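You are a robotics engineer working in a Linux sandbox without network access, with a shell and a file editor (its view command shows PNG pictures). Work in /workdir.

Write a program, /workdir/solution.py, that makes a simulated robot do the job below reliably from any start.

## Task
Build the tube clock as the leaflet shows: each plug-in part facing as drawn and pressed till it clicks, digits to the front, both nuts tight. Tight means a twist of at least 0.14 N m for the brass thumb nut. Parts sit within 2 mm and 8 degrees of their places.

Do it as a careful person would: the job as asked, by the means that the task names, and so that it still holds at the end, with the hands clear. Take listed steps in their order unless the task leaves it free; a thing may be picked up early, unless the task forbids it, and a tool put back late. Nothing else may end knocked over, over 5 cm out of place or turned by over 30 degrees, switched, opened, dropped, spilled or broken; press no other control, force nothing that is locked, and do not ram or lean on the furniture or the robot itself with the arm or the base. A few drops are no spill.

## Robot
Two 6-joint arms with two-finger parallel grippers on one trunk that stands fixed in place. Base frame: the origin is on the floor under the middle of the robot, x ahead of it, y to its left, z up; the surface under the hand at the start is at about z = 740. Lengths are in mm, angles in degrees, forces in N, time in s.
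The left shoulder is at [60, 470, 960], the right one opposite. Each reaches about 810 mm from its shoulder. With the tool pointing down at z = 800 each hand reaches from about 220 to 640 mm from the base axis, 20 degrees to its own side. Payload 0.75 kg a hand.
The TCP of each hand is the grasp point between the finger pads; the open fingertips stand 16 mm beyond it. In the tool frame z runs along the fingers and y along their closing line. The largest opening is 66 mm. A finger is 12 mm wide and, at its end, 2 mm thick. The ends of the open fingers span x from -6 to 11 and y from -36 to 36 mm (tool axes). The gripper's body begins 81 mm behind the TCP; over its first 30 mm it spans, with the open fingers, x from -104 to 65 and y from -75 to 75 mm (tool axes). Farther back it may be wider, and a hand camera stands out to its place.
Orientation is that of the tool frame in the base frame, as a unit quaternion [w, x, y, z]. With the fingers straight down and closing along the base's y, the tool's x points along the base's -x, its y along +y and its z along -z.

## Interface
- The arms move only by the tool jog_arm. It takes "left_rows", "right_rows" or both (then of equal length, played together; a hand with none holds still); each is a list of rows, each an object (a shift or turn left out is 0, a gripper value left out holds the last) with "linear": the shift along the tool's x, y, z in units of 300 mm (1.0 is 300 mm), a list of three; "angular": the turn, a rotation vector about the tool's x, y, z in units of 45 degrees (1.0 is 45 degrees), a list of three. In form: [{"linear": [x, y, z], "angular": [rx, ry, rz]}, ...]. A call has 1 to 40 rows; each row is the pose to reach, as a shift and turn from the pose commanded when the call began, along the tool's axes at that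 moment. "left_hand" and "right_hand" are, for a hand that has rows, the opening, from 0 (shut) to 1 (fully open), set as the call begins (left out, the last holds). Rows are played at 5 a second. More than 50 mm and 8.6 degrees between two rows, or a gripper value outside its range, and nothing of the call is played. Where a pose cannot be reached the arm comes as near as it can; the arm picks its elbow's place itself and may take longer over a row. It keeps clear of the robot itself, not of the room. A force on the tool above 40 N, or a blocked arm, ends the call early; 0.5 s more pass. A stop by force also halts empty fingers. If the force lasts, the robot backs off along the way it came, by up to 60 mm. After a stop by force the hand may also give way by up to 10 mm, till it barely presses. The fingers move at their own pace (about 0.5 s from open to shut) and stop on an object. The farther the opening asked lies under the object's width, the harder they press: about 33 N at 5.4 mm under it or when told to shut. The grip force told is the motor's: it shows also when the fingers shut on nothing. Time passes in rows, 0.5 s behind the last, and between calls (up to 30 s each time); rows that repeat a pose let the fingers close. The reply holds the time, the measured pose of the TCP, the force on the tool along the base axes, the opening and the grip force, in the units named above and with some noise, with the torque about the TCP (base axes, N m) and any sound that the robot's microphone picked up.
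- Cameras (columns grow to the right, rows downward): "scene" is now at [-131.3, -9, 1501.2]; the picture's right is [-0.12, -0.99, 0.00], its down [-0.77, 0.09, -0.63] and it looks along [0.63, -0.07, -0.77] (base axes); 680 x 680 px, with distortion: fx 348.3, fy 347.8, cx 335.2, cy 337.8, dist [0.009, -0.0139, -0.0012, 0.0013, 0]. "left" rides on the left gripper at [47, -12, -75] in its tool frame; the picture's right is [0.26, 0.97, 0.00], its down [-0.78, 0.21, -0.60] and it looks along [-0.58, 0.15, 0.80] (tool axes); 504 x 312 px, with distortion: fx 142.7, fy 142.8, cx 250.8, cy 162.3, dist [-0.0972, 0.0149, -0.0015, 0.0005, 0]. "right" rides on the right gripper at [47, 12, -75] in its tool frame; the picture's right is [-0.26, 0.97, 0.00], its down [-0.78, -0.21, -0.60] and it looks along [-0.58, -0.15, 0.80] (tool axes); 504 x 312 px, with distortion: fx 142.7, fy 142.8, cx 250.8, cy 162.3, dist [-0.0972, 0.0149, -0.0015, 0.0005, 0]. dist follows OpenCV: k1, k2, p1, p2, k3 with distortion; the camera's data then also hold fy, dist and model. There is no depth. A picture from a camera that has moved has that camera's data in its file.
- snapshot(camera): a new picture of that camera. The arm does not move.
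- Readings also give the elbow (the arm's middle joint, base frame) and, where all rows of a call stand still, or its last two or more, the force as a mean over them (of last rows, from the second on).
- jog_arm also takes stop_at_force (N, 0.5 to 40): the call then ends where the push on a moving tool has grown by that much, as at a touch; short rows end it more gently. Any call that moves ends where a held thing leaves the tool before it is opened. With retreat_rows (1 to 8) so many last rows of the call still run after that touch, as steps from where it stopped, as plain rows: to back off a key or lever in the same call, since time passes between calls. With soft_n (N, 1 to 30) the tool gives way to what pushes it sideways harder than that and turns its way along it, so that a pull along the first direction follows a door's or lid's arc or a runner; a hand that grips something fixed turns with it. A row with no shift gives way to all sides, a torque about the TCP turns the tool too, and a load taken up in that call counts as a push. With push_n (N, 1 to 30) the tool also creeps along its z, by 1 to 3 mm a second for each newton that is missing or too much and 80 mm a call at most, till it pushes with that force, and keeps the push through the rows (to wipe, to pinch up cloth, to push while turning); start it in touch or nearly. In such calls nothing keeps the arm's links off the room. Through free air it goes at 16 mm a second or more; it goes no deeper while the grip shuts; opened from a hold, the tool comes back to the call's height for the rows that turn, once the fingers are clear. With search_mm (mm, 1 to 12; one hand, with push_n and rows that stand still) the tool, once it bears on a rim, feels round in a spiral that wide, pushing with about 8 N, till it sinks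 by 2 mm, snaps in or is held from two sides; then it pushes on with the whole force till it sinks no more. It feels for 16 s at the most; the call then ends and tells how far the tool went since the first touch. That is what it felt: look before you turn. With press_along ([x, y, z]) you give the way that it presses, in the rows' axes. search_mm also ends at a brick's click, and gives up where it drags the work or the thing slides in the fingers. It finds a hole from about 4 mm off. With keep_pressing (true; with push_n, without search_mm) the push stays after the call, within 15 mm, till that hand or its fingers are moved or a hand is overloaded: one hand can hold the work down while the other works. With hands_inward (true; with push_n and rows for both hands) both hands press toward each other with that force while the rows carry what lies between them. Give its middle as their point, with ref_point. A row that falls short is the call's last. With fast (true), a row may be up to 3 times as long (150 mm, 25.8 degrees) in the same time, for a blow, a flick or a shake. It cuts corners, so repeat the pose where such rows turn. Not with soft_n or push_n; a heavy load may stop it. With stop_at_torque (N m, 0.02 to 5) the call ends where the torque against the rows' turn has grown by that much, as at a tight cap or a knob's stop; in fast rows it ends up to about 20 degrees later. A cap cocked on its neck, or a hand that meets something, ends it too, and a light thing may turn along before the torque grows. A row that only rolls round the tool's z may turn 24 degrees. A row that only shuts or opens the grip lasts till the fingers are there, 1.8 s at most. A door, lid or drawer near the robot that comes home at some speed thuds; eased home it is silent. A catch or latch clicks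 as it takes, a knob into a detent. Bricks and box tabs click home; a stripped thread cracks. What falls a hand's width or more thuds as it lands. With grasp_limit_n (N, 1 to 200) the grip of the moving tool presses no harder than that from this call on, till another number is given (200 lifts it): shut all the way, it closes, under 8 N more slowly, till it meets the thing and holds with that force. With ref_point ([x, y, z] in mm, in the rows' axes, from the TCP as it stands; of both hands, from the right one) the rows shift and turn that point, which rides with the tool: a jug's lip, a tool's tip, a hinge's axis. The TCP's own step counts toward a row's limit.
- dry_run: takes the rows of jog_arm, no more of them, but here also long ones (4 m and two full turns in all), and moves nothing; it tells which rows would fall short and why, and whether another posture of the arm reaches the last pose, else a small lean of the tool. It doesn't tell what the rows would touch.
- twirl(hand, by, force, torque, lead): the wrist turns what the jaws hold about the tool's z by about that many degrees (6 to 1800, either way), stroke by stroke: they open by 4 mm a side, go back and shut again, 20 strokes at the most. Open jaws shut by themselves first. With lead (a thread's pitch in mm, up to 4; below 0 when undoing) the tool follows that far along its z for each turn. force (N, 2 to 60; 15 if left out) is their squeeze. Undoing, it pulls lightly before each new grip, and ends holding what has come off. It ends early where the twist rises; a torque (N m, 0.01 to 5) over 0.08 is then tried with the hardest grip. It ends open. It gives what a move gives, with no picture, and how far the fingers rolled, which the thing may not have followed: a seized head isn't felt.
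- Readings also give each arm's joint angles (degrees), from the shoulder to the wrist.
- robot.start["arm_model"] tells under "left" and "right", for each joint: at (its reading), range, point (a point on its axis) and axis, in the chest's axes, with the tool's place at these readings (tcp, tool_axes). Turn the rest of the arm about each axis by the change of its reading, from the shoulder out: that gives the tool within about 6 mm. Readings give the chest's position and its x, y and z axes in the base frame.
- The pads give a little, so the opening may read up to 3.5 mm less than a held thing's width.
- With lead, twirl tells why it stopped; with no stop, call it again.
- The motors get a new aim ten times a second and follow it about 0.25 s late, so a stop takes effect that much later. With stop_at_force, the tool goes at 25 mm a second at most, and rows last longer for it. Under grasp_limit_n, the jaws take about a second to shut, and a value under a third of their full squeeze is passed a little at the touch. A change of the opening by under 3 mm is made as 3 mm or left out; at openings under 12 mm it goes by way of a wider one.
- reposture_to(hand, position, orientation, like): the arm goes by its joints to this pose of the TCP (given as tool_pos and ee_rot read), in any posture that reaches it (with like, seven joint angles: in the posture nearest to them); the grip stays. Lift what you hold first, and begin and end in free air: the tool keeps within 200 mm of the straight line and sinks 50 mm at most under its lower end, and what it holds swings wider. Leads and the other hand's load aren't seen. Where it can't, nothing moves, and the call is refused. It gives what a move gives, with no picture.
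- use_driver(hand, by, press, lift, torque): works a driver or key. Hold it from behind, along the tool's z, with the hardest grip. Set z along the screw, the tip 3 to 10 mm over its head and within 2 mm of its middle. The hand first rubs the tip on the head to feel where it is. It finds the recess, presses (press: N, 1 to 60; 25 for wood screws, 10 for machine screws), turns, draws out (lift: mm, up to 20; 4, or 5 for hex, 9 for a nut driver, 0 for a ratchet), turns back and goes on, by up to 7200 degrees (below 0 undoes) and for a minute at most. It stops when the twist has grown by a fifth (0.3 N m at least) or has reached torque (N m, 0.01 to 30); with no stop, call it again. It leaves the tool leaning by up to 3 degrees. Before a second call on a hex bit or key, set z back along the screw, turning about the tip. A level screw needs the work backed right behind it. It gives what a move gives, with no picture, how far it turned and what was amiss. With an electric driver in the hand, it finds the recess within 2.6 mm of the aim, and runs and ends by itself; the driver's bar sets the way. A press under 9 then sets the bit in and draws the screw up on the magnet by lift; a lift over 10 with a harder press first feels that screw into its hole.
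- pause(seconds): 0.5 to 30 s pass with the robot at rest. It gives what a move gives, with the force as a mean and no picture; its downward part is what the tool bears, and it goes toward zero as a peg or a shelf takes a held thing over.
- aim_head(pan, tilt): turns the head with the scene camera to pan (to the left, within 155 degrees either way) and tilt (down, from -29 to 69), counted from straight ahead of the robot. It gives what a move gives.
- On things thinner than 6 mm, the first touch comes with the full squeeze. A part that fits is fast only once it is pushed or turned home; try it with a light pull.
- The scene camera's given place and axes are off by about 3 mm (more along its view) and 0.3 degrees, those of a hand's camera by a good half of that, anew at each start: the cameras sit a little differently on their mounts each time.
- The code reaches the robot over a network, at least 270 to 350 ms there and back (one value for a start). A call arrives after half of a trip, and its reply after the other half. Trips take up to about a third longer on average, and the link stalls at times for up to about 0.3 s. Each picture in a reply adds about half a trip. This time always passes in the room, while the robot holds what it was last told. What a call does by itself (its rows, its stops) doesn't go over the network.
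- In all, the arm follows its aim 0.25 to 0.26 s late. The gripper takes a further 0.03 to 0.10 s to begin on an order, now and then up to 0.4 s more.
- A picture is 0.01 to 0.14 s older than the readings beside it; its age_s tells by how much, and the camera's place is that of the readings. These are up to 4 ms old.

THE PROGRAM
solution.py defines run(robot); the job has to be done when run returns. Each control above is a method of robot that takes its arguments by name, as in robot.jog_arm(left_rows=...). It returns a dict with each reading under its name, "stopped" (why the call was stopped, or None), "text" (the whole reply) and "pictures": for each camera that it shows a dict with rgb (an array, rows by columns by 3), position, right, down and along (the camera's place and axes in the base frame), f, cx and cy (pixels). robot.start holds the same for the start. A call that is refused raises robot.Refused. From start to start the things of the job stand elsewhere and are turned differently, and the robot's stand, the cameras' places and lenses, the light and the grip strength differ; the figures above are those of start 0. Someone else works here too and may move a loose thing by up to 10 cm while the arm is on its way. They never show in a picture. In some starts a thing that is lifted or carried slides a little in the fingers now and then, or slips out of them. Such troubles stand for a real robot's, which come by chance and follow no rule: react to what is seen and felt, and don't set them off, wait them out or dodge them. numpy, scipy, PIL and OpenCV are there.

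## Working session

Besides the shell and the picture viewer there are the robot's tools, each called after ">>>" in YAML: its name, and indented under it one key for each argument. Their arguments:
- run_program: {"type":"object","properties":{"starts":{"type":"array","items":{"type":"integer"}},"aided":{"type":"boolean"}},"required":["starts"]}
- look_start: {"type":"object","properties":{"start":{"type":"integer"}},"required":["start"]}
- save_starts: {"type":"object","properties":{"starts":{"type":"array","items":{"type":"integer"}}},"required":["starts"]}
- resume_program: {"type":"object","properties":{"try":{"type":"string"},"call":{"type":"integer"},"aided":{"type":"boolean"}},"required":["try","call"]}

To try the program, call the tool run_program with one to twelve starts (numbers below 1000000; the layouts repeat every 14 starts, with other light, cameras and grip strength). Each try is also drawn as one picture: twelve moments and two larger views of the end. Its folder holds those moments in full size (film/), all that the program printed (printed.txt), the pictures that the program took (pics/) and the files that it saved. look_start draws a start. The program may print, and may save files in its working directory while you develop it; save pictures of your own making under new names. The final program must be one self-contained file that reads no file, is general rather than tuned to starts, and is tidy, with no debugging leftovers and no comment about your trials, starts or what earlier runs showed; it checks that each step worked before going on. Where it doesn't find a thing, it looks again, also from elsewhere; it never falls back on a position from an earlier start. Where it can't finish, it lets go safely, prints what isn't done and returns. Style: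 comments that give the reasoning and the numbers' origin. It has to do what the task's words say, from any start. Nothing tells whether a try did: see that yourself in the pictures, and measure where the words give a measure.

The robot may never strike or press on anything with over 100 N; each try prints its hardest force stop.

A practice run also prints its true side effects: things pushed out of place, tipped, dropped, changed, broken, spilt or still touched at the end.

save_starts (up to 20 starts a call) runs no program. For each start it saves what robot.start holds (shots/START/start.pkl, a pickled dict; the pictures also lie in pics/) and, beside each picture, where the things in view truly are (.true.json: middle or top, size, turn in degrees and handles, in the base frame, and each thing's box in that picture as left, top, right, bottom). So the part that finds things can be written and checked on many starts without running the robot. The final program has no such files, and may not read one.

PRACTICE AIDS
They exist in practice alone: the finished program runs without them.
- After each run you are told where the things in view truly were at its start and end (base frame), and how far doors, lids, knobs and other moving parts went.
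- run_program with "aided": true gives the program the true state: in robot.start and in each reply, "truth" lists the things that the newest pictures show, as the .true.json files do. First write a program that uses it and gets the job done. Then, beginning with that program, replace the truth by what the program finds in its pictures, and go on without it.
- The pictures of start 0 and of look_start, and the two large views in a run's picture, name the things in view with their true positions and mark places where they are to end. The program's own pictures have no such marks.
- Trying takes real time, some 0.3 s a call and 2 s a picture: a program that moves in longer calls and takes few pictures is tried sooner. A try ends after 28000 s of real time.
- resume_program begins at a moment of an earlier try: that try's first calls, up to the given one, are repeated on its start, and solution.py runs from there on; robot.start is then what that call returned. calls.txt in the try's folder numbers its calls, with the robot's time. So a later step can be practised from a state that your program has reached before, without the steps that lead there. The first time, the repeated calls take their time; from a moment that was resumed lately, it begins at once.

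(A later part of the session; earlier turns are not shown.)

```bash
cd /workdir && sed -n 1826,2250p solution.py
```

```text
# ----------------------------------------------------------------------------
# Looking about: with the head, and closely with the hands.
# ----------------------------------------------------------------------------

# Views for calibration as (distance, spin, lean, toward); between them they work every joint.
VIEWS = [(230, 0, 0, 0), (190, 60, 0, 0), (180, 100, 25, 100), (170, 0, 30, 0), (180, -100, 25, -100),
         (170, -40, 25, 70), (170, 40, 25, -70)]
# Six patches that cover the bench; from 300 mm a hand's camera shows one whole, and sharper than the head's does.
PATCHES, PATCH_SPAN = [np.array([x, y, TABLE]) for x in (380, 650) for y in (-425, -135, 155)], np.array([145, 155])


class Looking:
    """The robot's ways of finding and measuring things.  Each one that fails raises Trouble."""

    def __init__(self, robot):
        self.link = Link(robot)
        self.arms = [Arm(self.link, side) for side in ("left", "right")]
        self.bench = Bench(self.link)
        self.anchors, self.head = [], tuple(robot.start["head pan, tilt"])

    def other(self, arm):
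        return self.arms[arm is self.arms[0]]

    def nearest(self, frame):
        return min(self.arms, key=lambda arm: apart(frame, pose(arm.shoulder)))

    def ready(self):
        """The arms that are calibrated; four views from different sides fix the offsets."""
        return [arm for arm in self.arms if len(arm.views) >= 4]

    def go(self, arm, target):
        """Moves a hand and its load through free air, with the other hand out of the way."""
        if self.other(arm).held is None:
            self.park(self.other(arm))
        self.fly(arm, target)

    def fly(self, arm, target):
        thing = arm.held
        load = None if thing is None else carry(arm.hold, thing.cloud())
        reply = travel(arm, target, self.bench.boxes(thing), load)
        self.check_hold(arm)
        if reply["stopped"]:
            raise Trouble(f"the {arm.side} arm was stopped: {reply['stopped']}")

    def check_hold(self, arm):
        """No part is under 5 mm wide, and the pads give by 3.5 mm at most."""
        if arm.held is not None and (arm.opening < 1.2 or arm.emptied):
            thing, arm.held = arm.held, None
            self.bench.lose(thing, arm.tool @ arm.hold)
            raise Trouble(f"the {thing.kind.part} is no longer in the hand")

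    def park(self, arm):
        """Puts a hand beside the bench, out of the other's way and out of the head camera's view."""
        if not arm.parked:
            self.fly(arm, pose((300, np.sign(arm.shoulder[1]) * 430, 960), pointing(0)))
            arm.parked = True

    def head_pictures(self):
        """Pictures of the bench with the hands out of the way; for a second and third the head turns aside."""
        for arm in self.arms:
            self.park(arm)
        yield self.bench.picture()
        for aside in (-15, 15):
            self.link.call("aim_head", pan=self.head[0] + aside, tilt=self.head[1] - 5)
            shot = self.bench.picture()
            self.link.call("aim_head", pan=self.head[0], tilt=self.head[1])
            yield shot

    def hand_pictures(self):
        """Pictures of the bench patch by patch, each with its patch; they also show what is hidden from the head."""
        for patch in PATCHES:
            arm = self.nearest(pose(patch))
            tool = view_pose(arm, patch, 300)
            if tool is not None:
                arm.grip(WIDEST)
                self.go(arm, tool)
                yield arm.look(), patch

    def survey(self):
        """Takes stock with the head; if that cannot find the base, the hands look for it."""
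        bench = self.bench
        for shot in self.head_pictures():
            if bench.find_base(shot):
                return bench.survey(shot)
        if not any(bench.find_base(shot) for shot, _ in self.hand_pictures()):
            raise Trouble("the base is not in sight")
        bench.survey(next(self.head_pictures()))

    def hunt(self, name):
        """Looks for a kind of part that the last survey lacks, first with the head and then with the hands."""
        bench = self.bench

        def shows(shot, middle, span):
            if bench.rack is None:
                bench.find_rack(shot)
            if name == "plate":
                bench.find_plate(bench.bare(shot))
            else:
                bench.find_small(shot, middle, span)
            return bool(bench.of_kind(name))

        if not (any(shows(shot, SMALL_BENCH, SMALL_SPAN) for shot in self.head_pictures())
                or any(shows(shot, patch, PATCH_SPAN) for shot, patch in self.hand_pictures())):
            # The part may be among the specks that were passed over, or else at a place that was given up.
            if bench.fixtures is None:
                bench.failures.clear()
            bench.fixtures = None
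            raise Trouble(f"no {name} is in sight")

    def look_at(self, arm, point, room, distance, *slant):
        """A picture of a point from that far, or as much farther as leaves the hand that room; None beyond reach."""
        for farther in range(0, 121, 20):
            tool = view_pose(arm, point, distance + farther, *slant)
            cloud = None if tool is None else carry(tool, hand_points(WIDEST))
            if tool is not None and room_around(cloud, self.bench.boxes()) > room and room_ahead(cloud) > 0:
                self.go(arm, tool)
                return arm.look()
        return None

    def learn_arm(self, arm, views):
        """Looks at the base from several sides, to learn how far the arm's readings are off."""
        bench = self.bench
        arm.grip(WIDEST)
        for view in views:
            # Before calibration the hand may be 20 mm from where it is read.
            shot = self.look_at(arm, carry(bench.base, 15 * Z), 35, *view)
            if shot is None:
                continue
            start = slide(shot, BASE, bench.base, 30, 1.5)[1]
            match = fit(shot, BASE, start, (10, 10, 10, 5, 5, 5), (3, 1.5, 0.7, 0), rounds=5)
            if match.score < 0.75:
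                continue
            if not arm.views:
                find_blur(shot, BASE, match.frame)
            arm.views.append((arm.joints.copy(), inv(shot.camera) @ match.frame, match.sure, len(self.anchors) - 1))
            arm.mount = find_mount(arm.lens, arm.brightest, arm.told_mount)
            places = calibrate(self.arms, self.anchors)
            bench.base = level(*places[-1, :2], TABLE, places[-1, 2])

    def learn_arms(self, *lessons):
        """Calibrates on the base where the head camera has just seen it, and then that camera on the arms."""
        bench, seen = self.bench, self.bench.base
        self.anchors.append((*seen[:2, 3], yaw_of(seen)))
        for arm, views in lessons:
            self.learn_arm(arm, views)
        bench.mend(bench.base[:3, 3] - seen[:3, 3])
        if any(arm not in self.ready() for arm, _ in lessons):
            raise Trouble("too few good views of the base")

    def past_hands(self, arm, shot):
        """A hand's picture without its load and without the other hand, where that holds on near by."""
        other = self.other(arm)
        if arm.held is not None:
            shot = shot.without(shot.cover(arm.held.kind.solids, arm.tool @ arm.hold))
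        if other.held is not None:
            shot = shot.without(grow(finger_mask(shot.lens, inv(other.tool) @ shot.camera, other.opening), 2))
        return shot

    def see_base(self, arm, shot):
        """Measures the base in a hand's picture."""
        bench, model, shot = self.bench, self.bench.clock(), self.past_hands(arm, shot)
        glass = [GLASS.moved(*thing.frame[:3, 3]) for thing in bench.mounted if thing.kind.name == "tube"]
        if glass:
            shot = shot.without(shot.cover(glass, bench.base, 1))
        known, doubt = upright(bench.base, TABLE), (4, 4, 1.5, 0.5, 0.5, 3)
        match = fit(shot, model, bench.base, doubt, (3, 1.2, 0), known)
        if match.score < 0.75:
            # Seen along the row, the wall of a hole in the plate can pass for its rim, 4.5 mm farther on.
            other = max((fit(shot, model, match.frame @ pose(X * by), doubt, (1.2, 0), known) for by in (4.5, -4.5)),
                        key=score_of)
            match = other if other.score > match.score + 0.05 else match
        if match.score < 0.62:
            # It may have been pushed farther than a fit reaches.
            found = [slide(shot, model, known @ level(0, 0, 0, yaw), 40, 1.5) for yaw in (0, 7, -7)]
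            start = max(found, key=first_of)[1]
            match = max(match, fit(shot, model, start, (10, 10, 1.5, 0.5, 0.5, 8), (3, 1.5, 0.7, 0)), key=score_of)
        # Glare on the plate spoils the score, so a fit that stays where the base was needs less.
        if match.score < (0.35 if apart(match.frame, known) < 3 else 0.5) or match.shown < 0.03:
            bench.stale = True
            raise Trouble("the base is not where it was")
        bench.move_base(match.frame)

    def see_rack(self, arm, shot):
        """Measures the rack in a hand's picture; its tubes go with it."""
        bench, model, shot = self.bench, self.bench.stock(), self.past_hands(arm, shot)
        match = fit(shot, model, slide(shot, model, bench.rack, 10, 1.5)[1], (6, 6, 2, 0.4, 0.4, 3), (2, 1, 0))
        # A tube that has fallen back on it spoils the score, so a fit that stays where the rack was needs less.
        if match.score < (0.35 if apart(match.frame, bench.rack) < 4 else 0.5):
            bench.stale = True
            raise Trouble("the rack is not where it was")
        bench.move_rack(upright(match.frame, match.frame[2, 3]))

    def see_loose(self, arm, thing, span):
        """Measures a thing that lies within span of where it was last seen."""
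        kind, shot, frame = thing.kind, arm.look(), thing.frame
        if kind.name == "base" or thing.perched:
            self.see_base(arm, shot)
        if kind.name == "base":
            thing.frame = upright(self.bench.base, TABLE)
            return
        # A tube's turn is better known from face_tube than from above.
        spin = 0.01 if kind.round or kind.name == "tube" else 8
        if thing.perched:
            match = fit(shot, kind.visible, frame, (3, 3, 1.5, 4, 4, spin), (2, 1, 0))
            good, frame = match.score > 0.55 and match.shown > 0.3, match.frame
        elif kind.name == "tube":
            match = fit(self.only_tube(shot, thing), TUBE, frame, (4, 4, *ON_TABLE, spin), (2, 1, 0))
            good, frame = match.score > 0.6 and match.shown > 0.3, upright(match.frame, frame[2, 3])
        elif kind is LYING_TUBE:
            places = self.bench.floor(frame[:3, 3], 32 + span)
            ways = [turn(Z * yaw) @ -frame[:3, 1] for yaw in range(-42, 43, 6)]
            score, middle, way = find_tube([self.without_others(shot, thing)], places, ways)
            # Seen along its length from here, a lying tube is 10 mm in doubt; only a plain move counts.
            good, found = score > 0.42, level(*middle - 9.5 * Z, heading_of(way) + 90)
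            frame = found if apart(found, frame) > 14 else frame
        elif kind.large:
            # The plate lies on its rest or on the table; its size in the picture tells which.
            starts = [frame] + [slide(shot, sketch, upright(frame, TABLE + rest), span, 1.5)[1]
                                for sketch, rest in ((kind.sketch, kind.rest), (kind.solids, 0))]
            match = max((fit(shot, kind.solids, start, (4, 4, 2, 0.3, 0.3, spin), (2, 1, 0)) for start in starts),
                        key=score_of)
            good, frame = match.score > 0.65 and match.shown > 0.3, upright(match.frame, match.frame[2, 3])
        else:
            turns = [0] if kind.fallen or kind.round else kind.turns if span > 10 else range(0, 360, 90)
            score, frame = recognise(shot, kind, frame, span, turns)
            good = score > kind.merit - 0.1
        if not good:
            self.bench.put_by(thing)
            raise Trouble(f"the {kind.name} is not where it was")
        thing.frame, thing.seen, thing.doubted = frame, True, False

    def examine(self, thing):
        """Finds out from three sides how a part lies that may have fallen."""
        arm, kinds = self.nearest(thing.frame), LIES[thing.kind.part]
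        arm.grip(WIDEST)
        shots = [self.look_at(arm, thing.frame[:3, 3], 15, 140, *slant)
                 for slant in ((0, 10, 0), (60, 20, 70), (-60, 20, -70))]
        shots, offers = [shot for shot in shots if shot is not None], []
        for kind in kinds:
            for first in shots[:2]:
                frame = recognise(first, kind, thing.frame, 15 + kind.size[-2], kind.turns, False)[1]
                scores, frames = zip(*(recognise(shot, kind, frame, 6, [0]) for shot in shots))
                # The views agree within 2.5 mm on what lies on the table, but not on a hole in something higher.
                spread = max(apart(frame, other) for other in frames) if kind.fallen else 0
                offers.append((np.median(scores) - 0.1 * max(spread - 2.5, 0), kind, frame))
        offers = [(score, kind, frame) for score, kind, frame in offers if score > kind.merit]
        if not offers:
            self.bench.put_by(thing)
            raise Trouble(f"no {thing.kind.part} lies there")
        _, thing.kind, thing.frame = max(offers, key=first_of)
        thing.seen, thing.doubted = True, False
        if thing.kind.fallen and thing.kind.round:
            # It can be rolled any way, and an arm rolls best about its own length.
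            thing.frame = level(*thing.frame[:3, 3], arm.outward(thing.frame[:3, 3]))

    def examine_tube(self, tube):
        """Finds a tube that may have fallen, from three sides and then from three more round the find.

        It rolls up to 120 mm.  A standing tube hides its foot from above, so only a lying one is looked at steeply.
        """
        bench, middle, way = self.bench, tube.frame[:3, 3], Z
        arm = self.nearest(tube.frame)
        arm.grip(WIDEST)
        for span, distance, sides in ((130, 190, (0, 65, -65)), (45, 140, (-40, 20, 80))):
            shots = [self.look_at(arm, middle, 15, distance, side, 28 * way[2], side) for side in sides]
            shots = [self.without_others(shot, tube) for shot in shots if shot is not None]
            ways = [Z] + [heading_vector(heading) for heading in range(0, 360, 6)]
            score, middle, way = find_tube(shots, bench.floor(middle, span), ways) if shots else (0, middle, Z)
            # Clutter gets up to 0.4 in this search, and tubes 0.5 to 0.9.
            if score < 0.48:
                bench.put_by(tube)
                raise Trouble("no tube lies there")
        tube.seen, tube.doubted = True, False
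        if way[2] < 0.5:
            tube.kind, tube.frame = LYING_TUBE, level(*middle - 9.5 * Z, heading_of(way) + 90)
            return
        tube.kind, tube.frame = KINDS["tube"], pose(middle - 33.5 * Z)
        for hole in [] if bench.rack is None else [bench.rack @ level(x, y, RACK_FLOOR) for x, y in HOLES]:
            if apart(hole, tube.frame) < 6:
                tube.frame, tube.racked = hole, True

    def without_others(self, shot, tube):
        """A picture without the clock and all tubes but this one."""
        bench = self.bench
        shot = shot.without(shot.cover(bench.clock(), bench.base, 1))
        frames = [thing.frame for thing in bench.of_kind("tube") if thing is not tube]
        for frame in frames + [bench.base @ thing.frame for thing in bench.mounted if thing.kind.name == "tube"]:
            shot = shot.without(shot.cover([TUBE[0], GLASS], frame, 1))
        return shot

    def only_tube(self, shot, tube):
        """Hides the other tubes from a picture, as far as they do not stand behind this one."""
        own = shot.cover([Solid((0, 0, 7), 11, 55, "glass")], tube.frame, 0)
        for thing in self.bench.of_kind("tube"):
            if thing is not tube:
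                cover = shot.cover([GLASS], thing.frame, 1)
                nearer = apart(thing.frame, shot.camera) < apart(tube.frame, shot.camera)
                shot = shot.without(cover if nearer else cover & ~own)
        return shot

    def face_tube(self, tube):
        """Measures which way a tube faces, from its stripe and its digit, till three views agree."""
        arm, yaws = self.nearest(tube.frame), []
        arm.grip(WIDEST)
        # The first view is from the robot's side; the others are from the tube's front, which tells most.
        for aside in (0, 18, -18, 0, 30, -30):
            shot = self.tube_view(arm, tube.frame, yaw_of(tube.frame) + 90 + aside if yaws else aside, 30)
            if shot is None:
                continue
            if tube.racked:
                self.see_rack(arm, shot)
            else:
                sketch = LOOSE_TUBE[:1] + TUBE_SKETCH
                tube.frame = fit(shot, sketch, tube.frame, (4, 4, *ON_TABLE, 0.01), (3, 1.5, 0)).frame
            shot = self.only_tube(shot, tube)
            # A fit finds the turn from 8 degrees off; till two views are in, every turn is tried.
            turns = range(-45, 46, 15) if len(yaws) > 1 else range(0, 360, 15)
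            rough = max((fit(shot, TUBE, tube.frame @ level(0, 0, 0, yaw), (1, 1, *ON_TABLE, 8), (0.5,), rounds=2,
                             judged=0.5) for yaw in turns), key=score_of)
            match = max((fit(shot, TUBE, rough.frame @ level(0, 0, 0, yaw), (1, 1, *ON_TABLE, 15), (1, 0, 0))
                         for yaw in (0, -8, 8)), key=score_of)
            if match.score < 0.5:
                continue
            tube.frame = upright(match.frame, tube.frame[2, 3])
            yaws.append(yaw_of(match.frame))
            offsets = wrap(np.array(yaws) - yaws[-1])
            # Half of the 8 degrees that the task allows.
            near = offsets[np.abs(offsets) < 4]
            if len(near) >= 3 or (len(near) == 2 and len(yaws) >= 4):
                tube.frame = tube.frame @ level(0, 0, 0, near.mean())
                return
        self.bench.put_by(tube)
        raise Trouble("no clear view of a tube")

    def see_facing(self, tube):
        """Measures how far a mounted tube is turned from the front, by the stripe that shows under the plate."""
        bench, angles = self.bench, []
        arm = self.nearest(bench.base @ tube.frame)
        arm.grip(WIDEST)
        for aside in (0, 10, -10, 0, 20, -20):
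            shot = self.tube_view(arm, bench.base @ tube.frame, yaw_of(bench.base) + 90 + aside, 35)
            if shot is None:
                continue
            self.see_base(arm, shot)
            angle = stripe_angle(shot, bench.base @ tube.frame)
            angles += [] if angle is None else [angle]
            # One view is good to 3 degrees, which settles it for a tube that looks right.
            if len(angles) == 3 or (len(angles) == 1 and abs(angles[0]) < 3):
                return float(np.median(angles))
        raise Trouble("no clear view of a tube's stripe")

    def tube_view(self, arm, frame, heading, lean):
        """A picture of a tube along about that heading, from as near as the other tubes allow; None beyond reach."""
        for turned in (0, -15, 15, -30, 30, -50, 50):
            axes = pointing(heading + turned, lean)
            for distance in range(130, 200, 8):
                # This line of sight passes just above the fingertips.
                sight = np.array([-0.3, -np.sign(arm.mount[1, 3]) * 0.08, 0.95]) * distance
                tool = pose(carry(frame, 25 * Z) - axes @ (sight + arm.mount[:3, 3]), axes)
                if arm.leeway(tool) > 2 and room_around(carry(tool, hand_points(WIDEST)), self.bench.boxes()) > 10:
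                    self.go(arm, tool)
                    return arm.look()
        return None

    def see_gripped(self, arm):
        """Measures a thing that the pads have closed on, while it still stands and its height is known."""
        shot, kind = arm.look(), arm.held.kind
        doubt = (1.5, 1.5, 0.2, 0.3, 0.3, 0.01 if kind.round or kind.name == "tube" else 2)
        match = fit(shot, kind.visible, arm.tool @ arm.hold, doubt, (2, 1, 0))
        if match.score > 0.6:
            arm.hold = inv(arm.tool) @ match.frame
        arm.glimpse, arm.pushed = shot.image, False

    def see_held(self, arm, shot):
        """Measures how the held thing sits in the fingers.

        The pads fix it across them.  By its weight it slides down or swings; a push may move it anywhere along them.
        """
        kind, pivot = arm.held.kind, pose(arm.grasp.pivot)
        solids = [solid.moved(*-arm.grasp.pivot) for solid in kind.visible]
        shot = Shot(shot.image, shot.lens, arm.mount, shot.hidden)
        # The busy board behind a small part can mislead a fit, so there is none while the part shows as before.
        inside = ~grow(shot.hidden | ~shot.cover(kind.visible, arm.hold, 0), 1 if kind.name == "tube" else 2)
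        if not kind.large and same_place(arm.glimpse, shot.image, inside):
            return
        doubt = (1.5, 1.5, 2, 2, 5, 1.5) if kind.large else (1.5 if arm.pushed else 0.4, 0.3, 2, 0.5, 3, 0.5)
        match = fit(shot, solids, arm.hold @ pivot, doubt, (2, 1, 0))
        if match.score < 0.55:
            starts = [nudged(arm.hold @ pivot, (0, 0, sunk, 0, swing, 0))
                      for sunk in (0, 4) for swing in (-16, -8, 0, 8, 16)]
            slid = max((fit(shot, solids, start, (1.5, 0.3, 2, 0.5, 5, 0.5), (2, 1, 0)) for start in starts),
                       key=score_of)
            match = slid if slid.score > match.score + 0.12 else match
        if match.score > 0.55:
            arm.hold, arm.glimpse = match.frame @ inv(pivot), shot.image

    def see_swing(self, arm):
        """Measures how far a push has swung a tube between the pads, which takes the plain table behind its foot."""
        shot, pivot = arm.look(), pose(arm.grasp.pivot)
        shot = Shot(shot.image, shot.lens, arm.mount, shot.hidden)
        solids = [solid.moved(*-arm.grasp.pivot) for solid in LOOSE_TUBE]
        starts = [nudged(arm.hold @ pivot, (0, 0, 0, 0, swing, 0)) for swing in range(-24, 25, 4)]
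        match = max((fit(shot, solids, start, (0.7, 0.3, 1.2, 0.5, 2, 0.5), (0.7, 0), judged=0.7) for start in starts),
                    key=score_of)
        arm.hold = match.frame @ inv(pivot)

    def see_both(self, arm):
        """Measures the held thing and the base in one picture, so that the arm's errors cancel."""
        self.check_hold(arm)
        shot = arm.look()
        # A hole hides a tube's foot, and the rest of it would pass for a tube that has swung.
        if not (arm.pushed and arm.held.kind.name == "tube"):
            self.see_held(arm, shot)
        self.see_base(arm, shot)

    def see_mounted(self, arm, thing):
        """Measures a part's pose on the base."""
        shot, kind = arm.look(), thing.kind
        self.see_base(arm, shot)
        shot = Shot(shot.image, shot.lens, inv(self.bench.base) @ shot.camera, shot.hidden)
        return fit(shot, kind.solids, thing.frame, (2, 2, 2, 1, 1, 0.01 if kind.round else 4), (1.5, 0.7, 0)).frame


# ----------------------------------------------------------------------------
```

```bash
cd /workdir && sed -n 2250,2540p solution.py
```

```text
# ----------------------------------------------------------------------------
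# Handling: taking, letting down into openings, and letting go.
# ----------------------------------------------------------------------------

# Where a part is aimed in one try after another, in units of its play: twice at the middle, then round it.
PECKS = 1.4 * np.array([(0, 0), (0, 0), (1, 0), (-1, 0), (0, 1), (0, -1), (0, 0), (2, 0), (-2, 0), (1, 1), (-1, -1),
                        (1, -1), (-1, 1), (0, 2), (0, -2), (0, 0)])


class Mouth:
    """An opening or a stud of the base, as the pose there of a part whose foot just meets it; aside shifts the aim."""

    def __init__(self, bench, seat, height, play):
        self.bench, self.play = bench, play
        self.place, self.aside = pose((*seat[:2, 3], height), seat), (0, 0)

    @property
    def frame(self):
        return self.bench.base @ shifted(self.place, (*self.aside, 0))

    def tool(self, arm, above):
        """The tool's pose with the held part that far above."""
        return shifted(self.frame, above * Z) @ inv(arm.hold)

    def feet(self, arm, tool):
        """How far the held part's feet are from their places, with the tool at that pose."""
        return carry(inv(self.frame) @ tool @ arm.hold, arm.held.kind.feet) - arm.held.kind.feet

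    def depth(self, arm):
        """How far the held part is in; the plate counts by the hole that is held up most."""
        return -self.feet(arm, arm.tool)[:, 2].max()


class Handling(Looking):
    """The robot's ways of moving things."""

    def take(self, thing, goals, rough=False):
        """Takes a thing with a grip that serves for one of the goals.  Gives the arm and that goal, or None."""
        for _ in range(4):
            misses = thing.fumbles + self.bench.misses(thing)
            choice = plan(self.ready(), thing, goals, self.bench.boxes(thing), rough, misses)
            if choice is None:
                return None
            arm, grip, goal = choice
            if self.approach(arm, thing, grip):
                try:
                    self.close_on(arm, thing, grip)
                except Trouble:
                    self.bench.fumble(thing)
                    raise
                # Slowly at first, as a tube stands 11 mm deep in the rack.
                arm.move(raised(arm, arm.tool, 15), pace=5, free=False)
                arm.move(raised(arm, arm.tool, 15), pace=8)
                self.check_hold(arm)
                return arm, goal
        raise Trouble(f"no steady view of the {thing.kind.name}")

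    def approach(self, arm, thing, grip):
        """Brings the open fingers over a thing, looking twice.  Tells whether the grip still serves."""
        planned = thing.frame
        # The last look is taken with the fingertips just above the thing.
        close = pose(Z * (6 + thing.kind.size[-1] - carry(grip.tool, TIP)[2]) / grip.tool[2, 2])
        arm.grip(grip.opening)
        self.go(arm, thing.frame @ grip.tool @ pose(-50 * Z))
        for span in (30, 8):
            self.see_loose(arm, thing, span)
            tool = thing.frame @ grip.tool
            if ((np.abs(gap(thing.frame, planned)[[2, 5]]) > (6, 12)).any() or arm.leeway(tool) < 0
                    or room_cost(tool, grip.opening, self.bench.boxes(thing), 0) == np.inf):
                return False
            arm.settle(tool @ close, 1.2, 1 if span > 8 else 2)
        return True

    def feel_table(self, arm, thing, grip):
        """Lets the open fingertips down on the table beside a part.

        Far from the base the arm's height is some 3 mm off, and the pictures' error lies along their line of sight.
        """
        tool, sight = thing.frame @ grip.tool, thing.frame[:3, 3] - (arm.tool @ arm.mount)[:3, 3]
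        below = shifted(tool, Z * (thing.frame[2, 3] - 6 - carry(tool, PAD)[:, 2].min()))
        arm.move(tool, below, pace=4, free=False)
        felt = carry(arm.tool, PAD)[:, 2].min() - thing.frame[2, 3]
        if felt > 6:
            raise Trouble(f"a finger has come down on something beside the {thing.kind.name}")
        thing.frame = shifted(thing.frame, sight * np.clip(felt, -5, 4) / sight[2])

    def descend(self, arm, tool):
        """Lets the open fingers down round a thing.  The joints are so soft that one that lands on it does no harm."""
        arm.move(tool, pace=4, free=False)
        if arm.tool[2, 3] > tool[2, 3] + 5:
            raise Trouble("a finger has come down on something")

    def close_on(self, arm, thing, grip):
        """Grips a thing, and checks by the opening that it is held."""
        name = thing.kind.name
        if thing.on_table and name not in ("base", "tube"):
            self.feel_table(arm, thing, grip)
        tool = thing.frame @ grip.tool
        self.descend(arm, tool)
        # Closing shakes the joints loose and the hand may sink, which matters where the pads have only 4 mm to hold.
        for attempt in range(4):
            if attempt:
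                arm.grip(grip.opening)
            arm.settle(tool, 0.9, 3, height=1.5)
            before = arm.tool
            arm.grip(0)
            off = max(abs(frame[2, 3] - tool[2, 3]) for frame in (before, arm.tool))
            if off < (2.5 if name in DEEP_GRIPS else 1.2):
                break
        # The pads give by 3.5 mm at most.
        if not grip.narrowest - 4.5 < arm.opening < grip.width + 2:
            self.let_go(arm, max(grip.opening - arm.opening, 3))
            raise Trouble(f"the {name} is not square between the fingers")
        arm.held, arm.grasp, arm.emptied, arm.hold = thing, grip, False, inv(arm.tool) @ thing.frame
        # The pads have drawn the thing to their middle.
        arm.hold[1, 3] = inv(grip.tool)[1, 3]
        if thing in self.bench.loose:
            self.bench.loose.remove(thing)
        self.see_gripped(arm)

    def let_go(self, arm, gape=8):
        """Opens by gape and draws back along the fingers, slowly while they are beside the part."""
        arm.ease()
        arm.grip(min(arm.opening + gape, WIDEST))
        arm.held = None
        arm.move(arm.tool @ pose(-14 * Z), pace=4, free=False)
        arm.move(arm.tool @ pose(-36 * Z), pace=12)

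    def hover(self, arm, mouth):
        """Brings the held part just over a mouth."""
        self.go(arm, mouth.tool(arm, 25))
        for above in (8, 3.5):
            self.see_both(arm)
            arm.move(mouth.tool(arm, above), pace=6)

    def lift_off(self, arm, mouth):
        """Takes the held part 3.5 mm above a mouth, if it is near enough to touch."""
        if mouth.depth(arm) > -1.2:
            arm.ease()
            arm.move(shifted(arm.tool, Z * (mouth.depth(arm) + 3.5)), pace=3, free=False)

    def pecks(self, arm, mouth):
        """Shifts a mouth's aim from try to try, with a new picture before every other one."""
        # Each miss swings a tube a degree or so between the pads, so it is taken afresh after half of the tries.
        for count, aside in enumerate(PECKS[:7] if arm.held.kind.name == "tube" else PECKS):
            if count and count % 2 == 0:
                self.lift_off(arm, mouth)
                self.see_both(arm)
            mouth.aside = aside * mouth.play
            yield count
        raise Trouble(f"the {arm.held.kind.name} does not go into its place")

    def land(self, arm, mouth, depth):
        """Lets the held part down by that depth below a mouth.  Gives how far it got.

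        The joints stick and slip by a millimetre, so the hand tries poses in the air till one of them is right.
        """
        self.lift_off(arm, mouth)
        for tries in range(14):
            above = -mouth.depth(arm)
            miss = np.linalg.norm(mouth.feet(arm, arm.tool_at(arm.dipped(arm.joints, above)))[:, :2], axis=1).max()
            if miss < mouth.play * (1 + 0.08 * tries) and 1.2 < above < 6:
                break
            goal = arm.joints_for(mouth.tool(arm, 0))
            arm.follow([arm.dipped(goal, -above if 2 < above < 5 else -3.5)], free=above > 1.2)
        self.check_hold(arm)
        arm.dip(depth - mouth.depth(arm))
        arm.pushed = True
        return mouth.depth(arm)

    def lower(self, arm, mouth, depth):
        """Takes the held part on down by steps, as long as it follows.  A step that is blocked pushes with 7 N."""
        while mouth.depth(arm) < depth - 1.5:
            goal = min(mouth.depth(arm) + 7, depth + 1)
            arm.move(mouth.tool(arm, -goal), pace=3, free=False)
            self.check_hold(arm)
            if goal > depth or mouth.depth(arm) < goal - 4:
                break

    def insert(self, arm, mouth, depth):
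        """Takes the held part into a hole or over a stud, and on to that depth."""
        self.hover(arm, mouth)
        for _ in self.pecks(arm, mouth):
            if self.land(arm, mouth, 4) > 1.5:
                self.lower(arm, mouth, min(depth, 6.5))
                # A part that stands on the edge may have slid up in the fingers instead.
                self.see_both(arm)
                if mouth.depth(arm) > min(0.5 * depth, 3.2):
                    return self.lower(arm, mouth, depth)

    def set_down(self, arm, goal):
        """Lowers the held thing on to a level place, 3 mm farther than it should go."""
        bench, thing = self.bench, arm.held
        self.go(arm, shifted(goal @ inv(arm.hold), 18 * Z))
        if thing.kind.name == "tube":
            self.see_swing(arm)
        arm.settle(shifted(goal @ inv(arm.hold), 14 * Z), 1.0, 2)
        self.check_hold(arm)
        arm.move(shifted(goal @ inv(arm.hold), -3 * Z), pace=3, free=False)
        if goal is not thing.frame:
            thing.racked = thing.perched = False
        middle = arm.tool @ arm.hold @ pose(Z * thing.kind.size[-1] / 2)
        thing.frame = upright(middle, TABLE if thing.kind.fallen else goal[2, 3])
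        # A part that was rolled is taken to stand till it is looked at.
        if tilt_of(goal) > 30:
            thing.kind = KINDS[thing.kind.part]
        if thing.kind.name == "base":
            bench.base = thing.frame
        else:
            bench.loose.append(thing)
        self.let_go(arm, 14)

    def spare_places(self, thing, avoid, hand_over=False):
        """Goals for a part on the open table, with room round them.

        They are near the part and within easy reach of an arm; to hand it over, they are as near as can be to both.
        """
        bench = self.bench
        # The base is given 20 mm more all round, and a place 38 mm: half of an open hand and the part's own doubt.
        boxes = bench.boxes(thing) + [(avoid, (130, 55, 20))] + [(pose(place), (12, 10)) for place in bench.clutter]
        places = []
        for place in (np.array([x, y, TABLE]) for x in range(290, 521, 25) for y in range(-375, 276, 25)):
            reaches = [norm((place - arm.shoulder)[:2]) for arm in self.ready()]
            if room_around(place[None] + 5 * Z, boxes) > 38 and (hand_over or min(reaches) < 540):
                places.append((0.05 * max(reaches) if hand_over else 0.01 * norm(place - thing.frame[:3, 3]), place))
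        goals = [(cost, level(*place, yaw))
                 for cost, place in sorted(places, key=first_of)[:12] for yaw in ALL_ROUND[::2]]
        if thing.kind.fallen:
            # It has to be rolled on from there.
            tool = rolling_grip(thing.kind, 45).tool
            goals = [(cost + min(30, room_cost(goal @ tool, 40, boxes)
                                 + min(reach_cost(arm, goal @ tool) for arm in self.ready())), goal)
                     for cost, goal in goals]
        return goals

    def shift(self, thing, avoid, hand_over=False):
        """Takes a part to a free place where it is easy to get at."""
        taken = self.take(thing, self.spare_places(thing, avoid, hand_over), rough=True)
        if taken is None:
            self.bench.fumble(thing)
            raise Trouble(f"the {thing.kind.name} is out of reach")
        self.set_down(*taken)

    def stand_up(self, thing):
        """Gets a part that may have fallen back on its foot, by quarter turns.

        Low over the table the hand leans through 85 degrees at the most, and the part tips on by itself.
        """
        for _ in range(7):
            (self.examine_tube if thing.kind.part == "tube" else self.examine)(thing)
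            if not thing.kind.fallen:
                return
            angles = [90] if thing.kind.part == "tube" else [85, 80, 75, 70]
            taken = self.take(thing, [(cost + 90 - angle, goal @ rolled(thing.kind, angle))
                                      for cost, goal in self.spare_places(thing, self.bench.base) for angle in angles])
            if taken is None:
                self.shift(thing, self.bench.base)
            else:
                self.set_down(*taken)
        raise Trouble(f"the {thing.kind.part} does not stand up")

    def put_back(self, arm):
        """Sets the held thing down on a free place, or else where it came from."""
        bench, thing = self.bench, arm.held
        if bench.stale and thing.kind.name != "base":
            shot = next(self.head_pictures())
            bench.find_base(shot)
            bench.find_rack(shot)
        goals, boxes = [] if thing.kind.large else self.spare_places(thing, bench.base), bench.boxes(thing)
        goals = [(cost + reach_cost(arm, goal @ inv(arm.hold), 20), goal) for cost, goal in goals + [(20, thing.frame)]]
        goals = [(cost + room_cost(goal @ inv(arm.hold), arm.opening + 14, boxes, 0), goal)
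                 for cost, goal in sorted(goals, key=first_of)[:30] if cost < np.inf]
        self.set_down(arm, min(goals + [(1e3, thing.frame)], key=first_of)[1])

    def clear_hands(self):
        """Gets both hands empty and up from the work."""
        for arm in self.arms:
            if arm.held in self.bench.mounted:
                self.let_go(arm, 14)
            elif not arm.parked:
                arm.ease()
                arm.move(raised(arm, arm.tool, 40), pace=6, free=False)
            self.check_hold(arm)
            if arm.held is not None:
                self.put_back(arm)


# ----------------------------------------------------------------------------
# The job.
# ----------------------------------------------------------------------------
```

```bash
cd /workdir && sed -n 2540,2900p solution.py
```

```text
# Where the base is built on: across the robot, digits toward it, near enough for both arms to reach all of it.
WORK_PLACE = level(300, -20, TABLE, -90)
# How nearly a part is aimed: about the play between it and its socket, hole or stud.
PLAY = {"sleeve": 0.6, "plate": 0.45, "nut": 0.6, "tube": 0.8}
# The torques at which tightening strokes stop.  The reading is some 0.03 N m unsure, so it takes two stops well
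# over the 0.14 N m asked for; a weak grip slips on the knurl at about 0.2.
TORQUES = (0.2, 0.2, 0.2, 0.2, 0.18, 0.18, 0.17, 0.17)


class Job(Handling):
    """The leaflet's steps."""

    def prepare(self):
        """Calibrates the arms and brings the base to where both can work on it."""
        first = self.nearest(self.bench.base)
        if first not in self.ready():
            self.learn_arms((first, VIEWS))
        if self.astray(0) or self.in_the_way(self.bench.base):
            self.place_base()
            self.survey()
        self.learn_arms(*((arm, VIEWS[3:6] if arm in self.ready() else VIEWS) for arm in (first, self.other(first))))

    def astray(self, more):
        """Whether the base is too far from the work place or too near the deck; more widens the limits."""
        off = gap(self.bench.base, WORK_PLACE)
        return norm(off[:2]) > 90 + more or abs(off[5]) > 12 + more or off[0] < -10 - more

    def in_the_way(self, place):
        """The things that would leave a finger no room beside a base at that place."""
        return [thing for thing in self.bench.loose
                if room_around(carry(thing.frame, thing.cloud()), [(place, (110, 35, 50))]) < 18]

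    def place_base(self):
        """Carries the base to a free place near the work place; small parts that lie there are moved off first."""
        bench, hemmed_in = self.bench, self.in_the_way(self.bench.base)

        def cost(place):
            off = gap(place, WORK_PLACE)
            # Moving a small part weighs as much as 60 mm of distance; the others cannot be moved.
            return 0.2 * abs(off[0]) + 0.15 * abs(off[1]) + 0.2 * abs(off[5]) + sum(
                100 if thing in hemmed_in or thing.racked or thing.kind.large else 12
                for thing in self.in_the_way(place))

        place = min((nudged(WORK_PLACE, (x, y, 0, 0, 0, yaw)) for x in range(0, 61, 15) for y in range(-40, 61, 20)
                     for yaw in (0, -10, 10)), key=cost)
        for thing in self.in_the_way(place):
            if thing not in hemmed_in:
                self.check_lie(thing)
                self.shift(thing, place)
        taken = self.take(Thing(KINDS["base"], upright(bench.base, TABLE)), [(0, place)])
        if taken is None:
            raise Trouble("the base is out of reach")
        self.see_held(taken[0], taken[0].look())
        self.set_down(*taken)

    def check_lie(self, thing):
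        """Once a part of some kind has been lost, any of that kind may lie on its side."""
        if thing.kind.part in self.bench.lost and not (thing.kind.large or thing.racked or thing.perched):
            self.stand_up(thing)

    def fetch(self, name):
        """Takes up a part of this kind.  Gives the arm and the part's pose on the base."""
        bench = self.bench
        if not bench.of_kind(name):
            self.hunt(name)
        # What has given trouble waits its turn.  The near row of tubes goes first, as it hides the far one.
        thing = min(bench.of_kind(name), key=lambda thing: (
            not thing.perched, bench.misses(thing) + thing.fumbles, thing.racked, thing.frame[0, 3]))
        self.check_lie(thing)
        for shifts in range(4):
            if name == "tube" and not thing.perched:
                self.face_tube(thing)
            base = upright(bench.base, TABLE)
            yaws = ALL_ROUND if thing.kind.round else [0]
            taken = self.take(thing, [(self.seat_cost(name, seat), base @ seat @ level(0, 0, 0, yaw))
                                      for seat in bench.wanted(name) for yaw in yaws])
            if taken is not None:
                return taken[0], inv(base) @ taken[1]
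            # If a handier place does not help, it may take the other arm to reach the seat.
            self.shift(thing, base, hand_over=shifts == 1)
        raise Trouble(f"no grip for the {name}")

    def seat_cost(self, name, seat):
        """A tube's seat beside another tube suits few grips, so it is filled as soon as one does."""
        beside = any(thing.kind.name == "tube" and apart(thing.frame, seat) < 30 for thing in self.bench.mounted)
        return 4.0 if name == "tube" and not beside else 0.0

    def book(self, thing, seat, height):
        """Notes a part as mounted."""
        thing.frame = pose((*seat[:2, 3], height))
        self.bench.mounted.append(thing)

    def push_home(self, arm, forces):
        """Presses harder and harder till the click; by the task's words a push fit takes 30 N at the most."""
        for force in forces:
            if not self.link.latched:
                arm.press(-Z * force, TIP)

    def set_module(self, arm, seat):
        """Sets a module into its socket, where it stands 2 mm lower than on the rim."""
        socket = Mouth(self.bench, seat, RIM, 0.4)
        rim = Mouth(self.bench, shifted(seat, (-3 * np.sign(seat[0, 3] - 10), 3, 0)), RIM, 1.0)
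        self.hover(arm, rim)
        # Pictures leave the module's height in doubt along their line of sight, so it is felt on the rim first.
        higher = np.clip(self.land(arm, rim, 4), -2.5, 3.5)
        self.raise_held(arm, higher)
        for _ in self.pecks(arm, socket):
            self.land(arm, socket, 3)
            # The socket rubs; more than 5 N would tip a module that stands on the rim.
            arm.press(-4 * Z, TIP)
            # Fingertips that end low on the module meet the rim before it is down.
            if socket.depth(arm) > np.clip(carry(inv(arm.hold), PAD)[:, 2].min() - 0.8, 0.8, 1.5):
                return
            if socket.depth(arm) < -1.2 and higher > 1.5:
                # This is the rim, and at the first touch the module had slid off it into the socket.
                self.raise_held(arm, -2)
                higher -= 2

    @staticmethod
    def raise_held(arm, by):
        """Takes the held part to be that much higher, on the same line of sight."""
        frame = arm.tool @ arm.hold
        sight = frame[:3, 3] - (arm.tool @ arm.mount)[:3, 3]
        arm.hold = inv(arm.tool) @ shifted(frame, sight * by / sight[2])

    def set_tube(self, arm, seat):
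        """Takes a tube through its hole in the plate and into the ring under that."""
        self.insert(arm, Mouth(self.bench, seat, PLATE_TOP, PLAY["tube"]), PLATE_TOP - RIM)
        ring = Mouth(self.bench, seat, RING_TOP, 0.5)
        for count in self.pecks(arm, ring):
            if count:
                self.land(arm, ring, 4)
            # The ring rubs; a tube that follows 8 N by a third of the ring's height is in it.
            arm.press(-8 * Z, TIP)
            if ring.depth(arm) > 2.3:
                return

    def plug_in(self, arm, seat):
        """Sets a module or a tube into its socket and presses it till it clicks."""
        bench, thing, self.link.latched = self.bench, arm.held, False
        tube = thing.kind.name == "tube"
        (self.set_tube if tube else self.set_module)(arm, seat)
        # The pads pass on some 21 N to the glass, and 10 N to the 4 mm by which they hold a module.
        self.push_home(arm, (16, 21) if tube else (10,))
        bench.perch(thing, seat)
        self.let_go(arm)
        if not self.link.latched:
            # The fingers cannot follow a module into its socket, so the last push comes from above.
            self.press_on(carry(seat, Z * thing.kind.size[-1]), (8, 15, 21, 28))
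        if not self.link.latched:
            raise Trouble(f"the {thing.kind.name} does not click home")
        bench.loose.remove(thing)
        self.book(thing, seat, SEATED)

    def press_on(self, point, forces):
        """Presses on a point of the clock with the shut fingers upright; leaning ones would press with a corner."""
        bench = self.bench
        arm = self.nearest(bench.base @ pose(point))
        grip = max((Grip(point[:2], pointing(heading), point[2], point[2] + 3).tool for heading in (0, 180)),
                   key=lambda grip: grip[:3, 0] @ (inv(bench.base) @ arm.tool)[:3, 0])
        arm.grip(0)
        self.go(arm, shifted(bench.base @ grip, 25 * Z))
        self.see_base(arm, arm.look())
        arm.move(shifted(bench.base @ grip, 8 * Z), pace=10)
        arm.settle(shifted(bench.base @ grip, 6 * Z), 0.8, 3)
        arm.move(shifted(bench.base @ grip, -2 * Z), pace=3, free=False)
        self.push_home(arm, forces)
        arm.ease()
        arm.move(arm.tool @ pose(-40 * Z), pace=8, free=False)

    def slip_on(self, arm, seat):
        """Lets a sleeve, the plate or a nut down over the studs.  A nut stops where its thread begins."""
        thing = arm.held
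        rest = NUT_LOOSE if thing.kind.name == "nut" else seat[2, 3]
        self.insert(arm, Mouth(self.bench, seat, STUD, PLAY[thing.kind.name]), STUD - rest)
        self.book(thing, seat, rest)
        self.let_go(arm, 16)

    def bed_plate(self, arm, plate):
        """The plate may hang askew on a stud; a light push beside that stud lets it drop."""
        for _ in range(3):
            holes = carry(self.see_mounted(arm, plate), plate.kind.feet)
            high = holes[holes[:, 2].argmax()]
            if high[2] < PLATE_SEAT + 2.5:
                return
            self.link.latched = False
            self.press_on(np.array([0.85 * high[0], 12, PLATE_TOP]), (3,))
        raise Trouble("the plate does not lie flat on the sleeves")

    def mount(self, name):
        """Fetches one part of this kind and puts it in its place."""
        arm, seat = self.fetch(name)
        thing = arm.held
        if name in PLUGS or name == "tube":
            self.plug_in(arm, seat)
        else:
            self.slip_on(arm, seat)
        if name == "plate":
            self.bed_plate(arm, thing)
        print(f"{name}: in place")

    def mounted(self, name):
        return [thing for thing in self.bench.mounted if thing.kind.name == name]

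    def grip_mounted(self, thing, grip):
        """Grips a part of the clock; grip is the tool's pose from that part's foot.  Gives the arm."""
        bench, width = self.bench, 2 * thing.kind.size[0]
        arm, tool = self.nearest(bench.base @ thing.frame), bench.base @ thing.frame @ grip
        # Between two strokes the fingers are still round the part.
        if apart(arm.tool, tool) > 20 or arm.tool[2, 3] > tool[2, 3] + 10:
            arm.grip(width + 13)
            above = 12 + thing.kind.size[-1] - carry(grip, TIP)[2]
            self.go(arm, tool @ pose(-above * Z))
        else:
            arm.move(shifted(tool, 4 * Z))
        self.see_base(arm, arm.look())
        tool = bench.base @ thing.frame @ grip
        self.descend(arm, tool)
        arm.settle(tool, 0.8, 2)
        arm.grip(0)
        if not -4.5 < arm.opening - width < 1.5:
            # Fingers that shut on the bare stud mean that the nut has come off it.
            if arm.opening < 10 and thing.kind.name == "nut" and not thing.snug:
                bench.mounted.remove(thing)
                bench.lost["nut"] = arm.tool[:3, 3]
            self.let_go(arm, width + 13 - arm.opening)
            raise Trouble(f"the {thing.kind.name} is not between the fingers")
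        arm.held, arm.emptied, arm.hold = thing, False, inv(grip)
        return arm

    def grip_nut(self, nut, spin, aside=0.0):
        """Grips a nut from straight above at a spin of the wrist, so many mm off the wrist's axis."""
        at = self.bench.base @ nut.frame
        arm = self.nearest(at)
        return self.grip_mounted(nut, pose(19 * Z, pointing(arm.outward(at[:3, 3]) - spin - yaw_of(at)))
                                 @ pose((arm.bend[0, 3] - aside, arm.bend[1, 3], 0)))

    def loosen_grip(self, arm):
        """Opens far enough for the fingers to turn back round a nut."""
        arm.ease()
        arm.grip(34)
        arm.held = None

    def run_down(self, nut):
        """Turns a nut down by strokes of the wrist till it meets the plate.

        A stroke of 300 degrees fills one call's 40 rows, and the nut has some 6 turns to go.  The stop at 0.06 N m is
        over the wrist's own friction and well under what would turn the base.
        """
        for _ in range(12):
            arm = self.grip_nut(nut, -150)
            stroke = [arm.joints + angle * WRIST for angle in np.arange(1, 40) * 7.7]
            nut.snug = "torque" in str(arm.follow(stroke, hold=0, free=False, stop_at_torque=0.06)["stopped"])
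            self.loosen_grip(arm)
            # The thread's pitch is 0.75 mm.
            nut.frame[2, 3] = max(nut.frame[2, 3] - 0.75 * (arm.joints[5] - stroke[0][5]) / 360, NUT_SEAT)
            if nut.snug:
                return arm.move(arm.tool @ pose(-40 * Z), pace=8)
        raise Trouble("the nut does not come down")

    def tighten(self, nut):
        """Tightens a nut while the other hand holds the clock by the other one; the base alone turns at 0.16 N m."""
        far_nut = next(other for other in self.mounted("nut") if other is not nut)
        place, far = (self.bench.base @ thing.frame for thing in (nut, far_nut))
        heading = heading_of((place - far)[:3, 3])
        # The helping hand leans away from the working one.
        helper = self.grip_mounted(far_nut, Grip((0, 0), pointing(heading - yaw_of(far), 35), 2.5, 13).tool)
        # The hand's short side, the camera's, faces the other hand as far as the wrist's range allows.
        spin = np.clip(wrap(self.nearest(place).outward(place[:3, 3]) - heading) - 40, -165, 85)
        reached = []
        for torque in TORQUES:
            arm = self.grip_nut(nut, spin, 1.5)
            stroke = [arm.order + angle * WRIST for angle in np.arange(1, 40) * 1.5]
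            if "torque" in str(arm.play(stroke, stop_at_torque=torque)["stopped"]):
                reached.append(torque)
            self.loosen_grip(arm)
            if len(reached) == 2:
                break
        self.let_go(arm, 0)
        self.let_go(helper, 14)
        nut.snug = nut.done = len(reached) == 2
        if not nut.done:
            raise Trouble("the nut does not get tight")
        nut.frame[2, 3] = NUT_SEAT
        print(f"nut: tight at {min(reached)} N m")

    def align_tube(self, tube):
        """Checks that a tube faces the front, and else twists it there and presses it again.

        One that has turned a little in the fingers still clicks home.  Of the 8 degrees allowed, 3.5 are kept for the
        measurement's error.  It is held from front and back, where its neighbours leave room.
        """
        for _ in range(4):
            error = self.see_facing(tube)
            if abs(error) < 4.5 and self.link.latched:
                tube.done = True
                return print(f"tube: {abs(error):.0f} degrees from the front")
            at = self.bench.base @ tube.frame
            arm = self.grip_mounted(tube, max((pose(61 * Z, pointing(heading + error / 2)) for heading in (0, 180)),
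                                              key=lambda grip: self.nearest(at).leeway(at @ grip)))
            arm.play([arm.order + WRIST * error * min(step / 5, 1) for step in range(1, 8)])
            self.push_home(arm, (10, 16, 21))
            self.let_go(arm)
        raise Trouble("a tube does not come to face the front")

    def build(self):
        """Does what is left of the leaflet's steps, in their order."""
        self.survey()
        if len(self.ready()) < 2:
            self.prepare()
        elif self.astray(15) and not self.mounted("plate"):
            # Someone has moved the base; once the plate is on, there is no taking it by its rings.
            self.place_base()
            self.survey()
        for name, _ in STEPS:
            while True:
                # A nut is run down at once, as it lies loose on its stud.
                for nut in self.mounted("nut"):
                    if not nut.snug:
                        self.run_down(nut)
                if not self.bench.wanted(name):
                    break
                self.mount(name)
            for thing in self.mounted(name):
                if name in ("nut", "tube") and not thing.done and thing.tries < 3:
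                    thing.tries += 1
                    (self.tighten if name == "nut" else self.align_tube)(thing)
        for arm in self.arms:
            self.park(arm)

    def left_to_do(self):
        """What is not done yet, in words."""
        left = [f"{len(self.bench.wanted(name))} x {name}" for name, _ in STEPS if self.bench.wanted(name)]
        return left + [step for name, step in (("nut", "tightening a nut"), ("tube", "turning a tube to the front"))
                       for thing in self.mounted(name) if not thing.done]


def finish(job):
    """Builds on after each trouble, till the same step has failed twenty times."""
    failures, left = 0, None
    while failures < 20:
        try:
            if failures:
                job.clear_hands()
            job.build()
            break
        except (Trouble, job.link.robot.Refused) as trouble:
            print(f"Trouble: {trouble}.")
            failures, left = failures + 1 if job.left_to_do() == left else 1, job.left_to_do()
    try:
        job.clear_hands()
        for arm in job.arms:
            job.park(arm)
    except (Trouble, job.link.robot.Refused) as trouble:
        print(f"Trouble: {trouble}.")
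    print("Not done: " + ", ".join(job.left_to_do()) + "." if job.left_to_do() else "The clock is built.")


def run(robot):
    finish(Job(robot))
```

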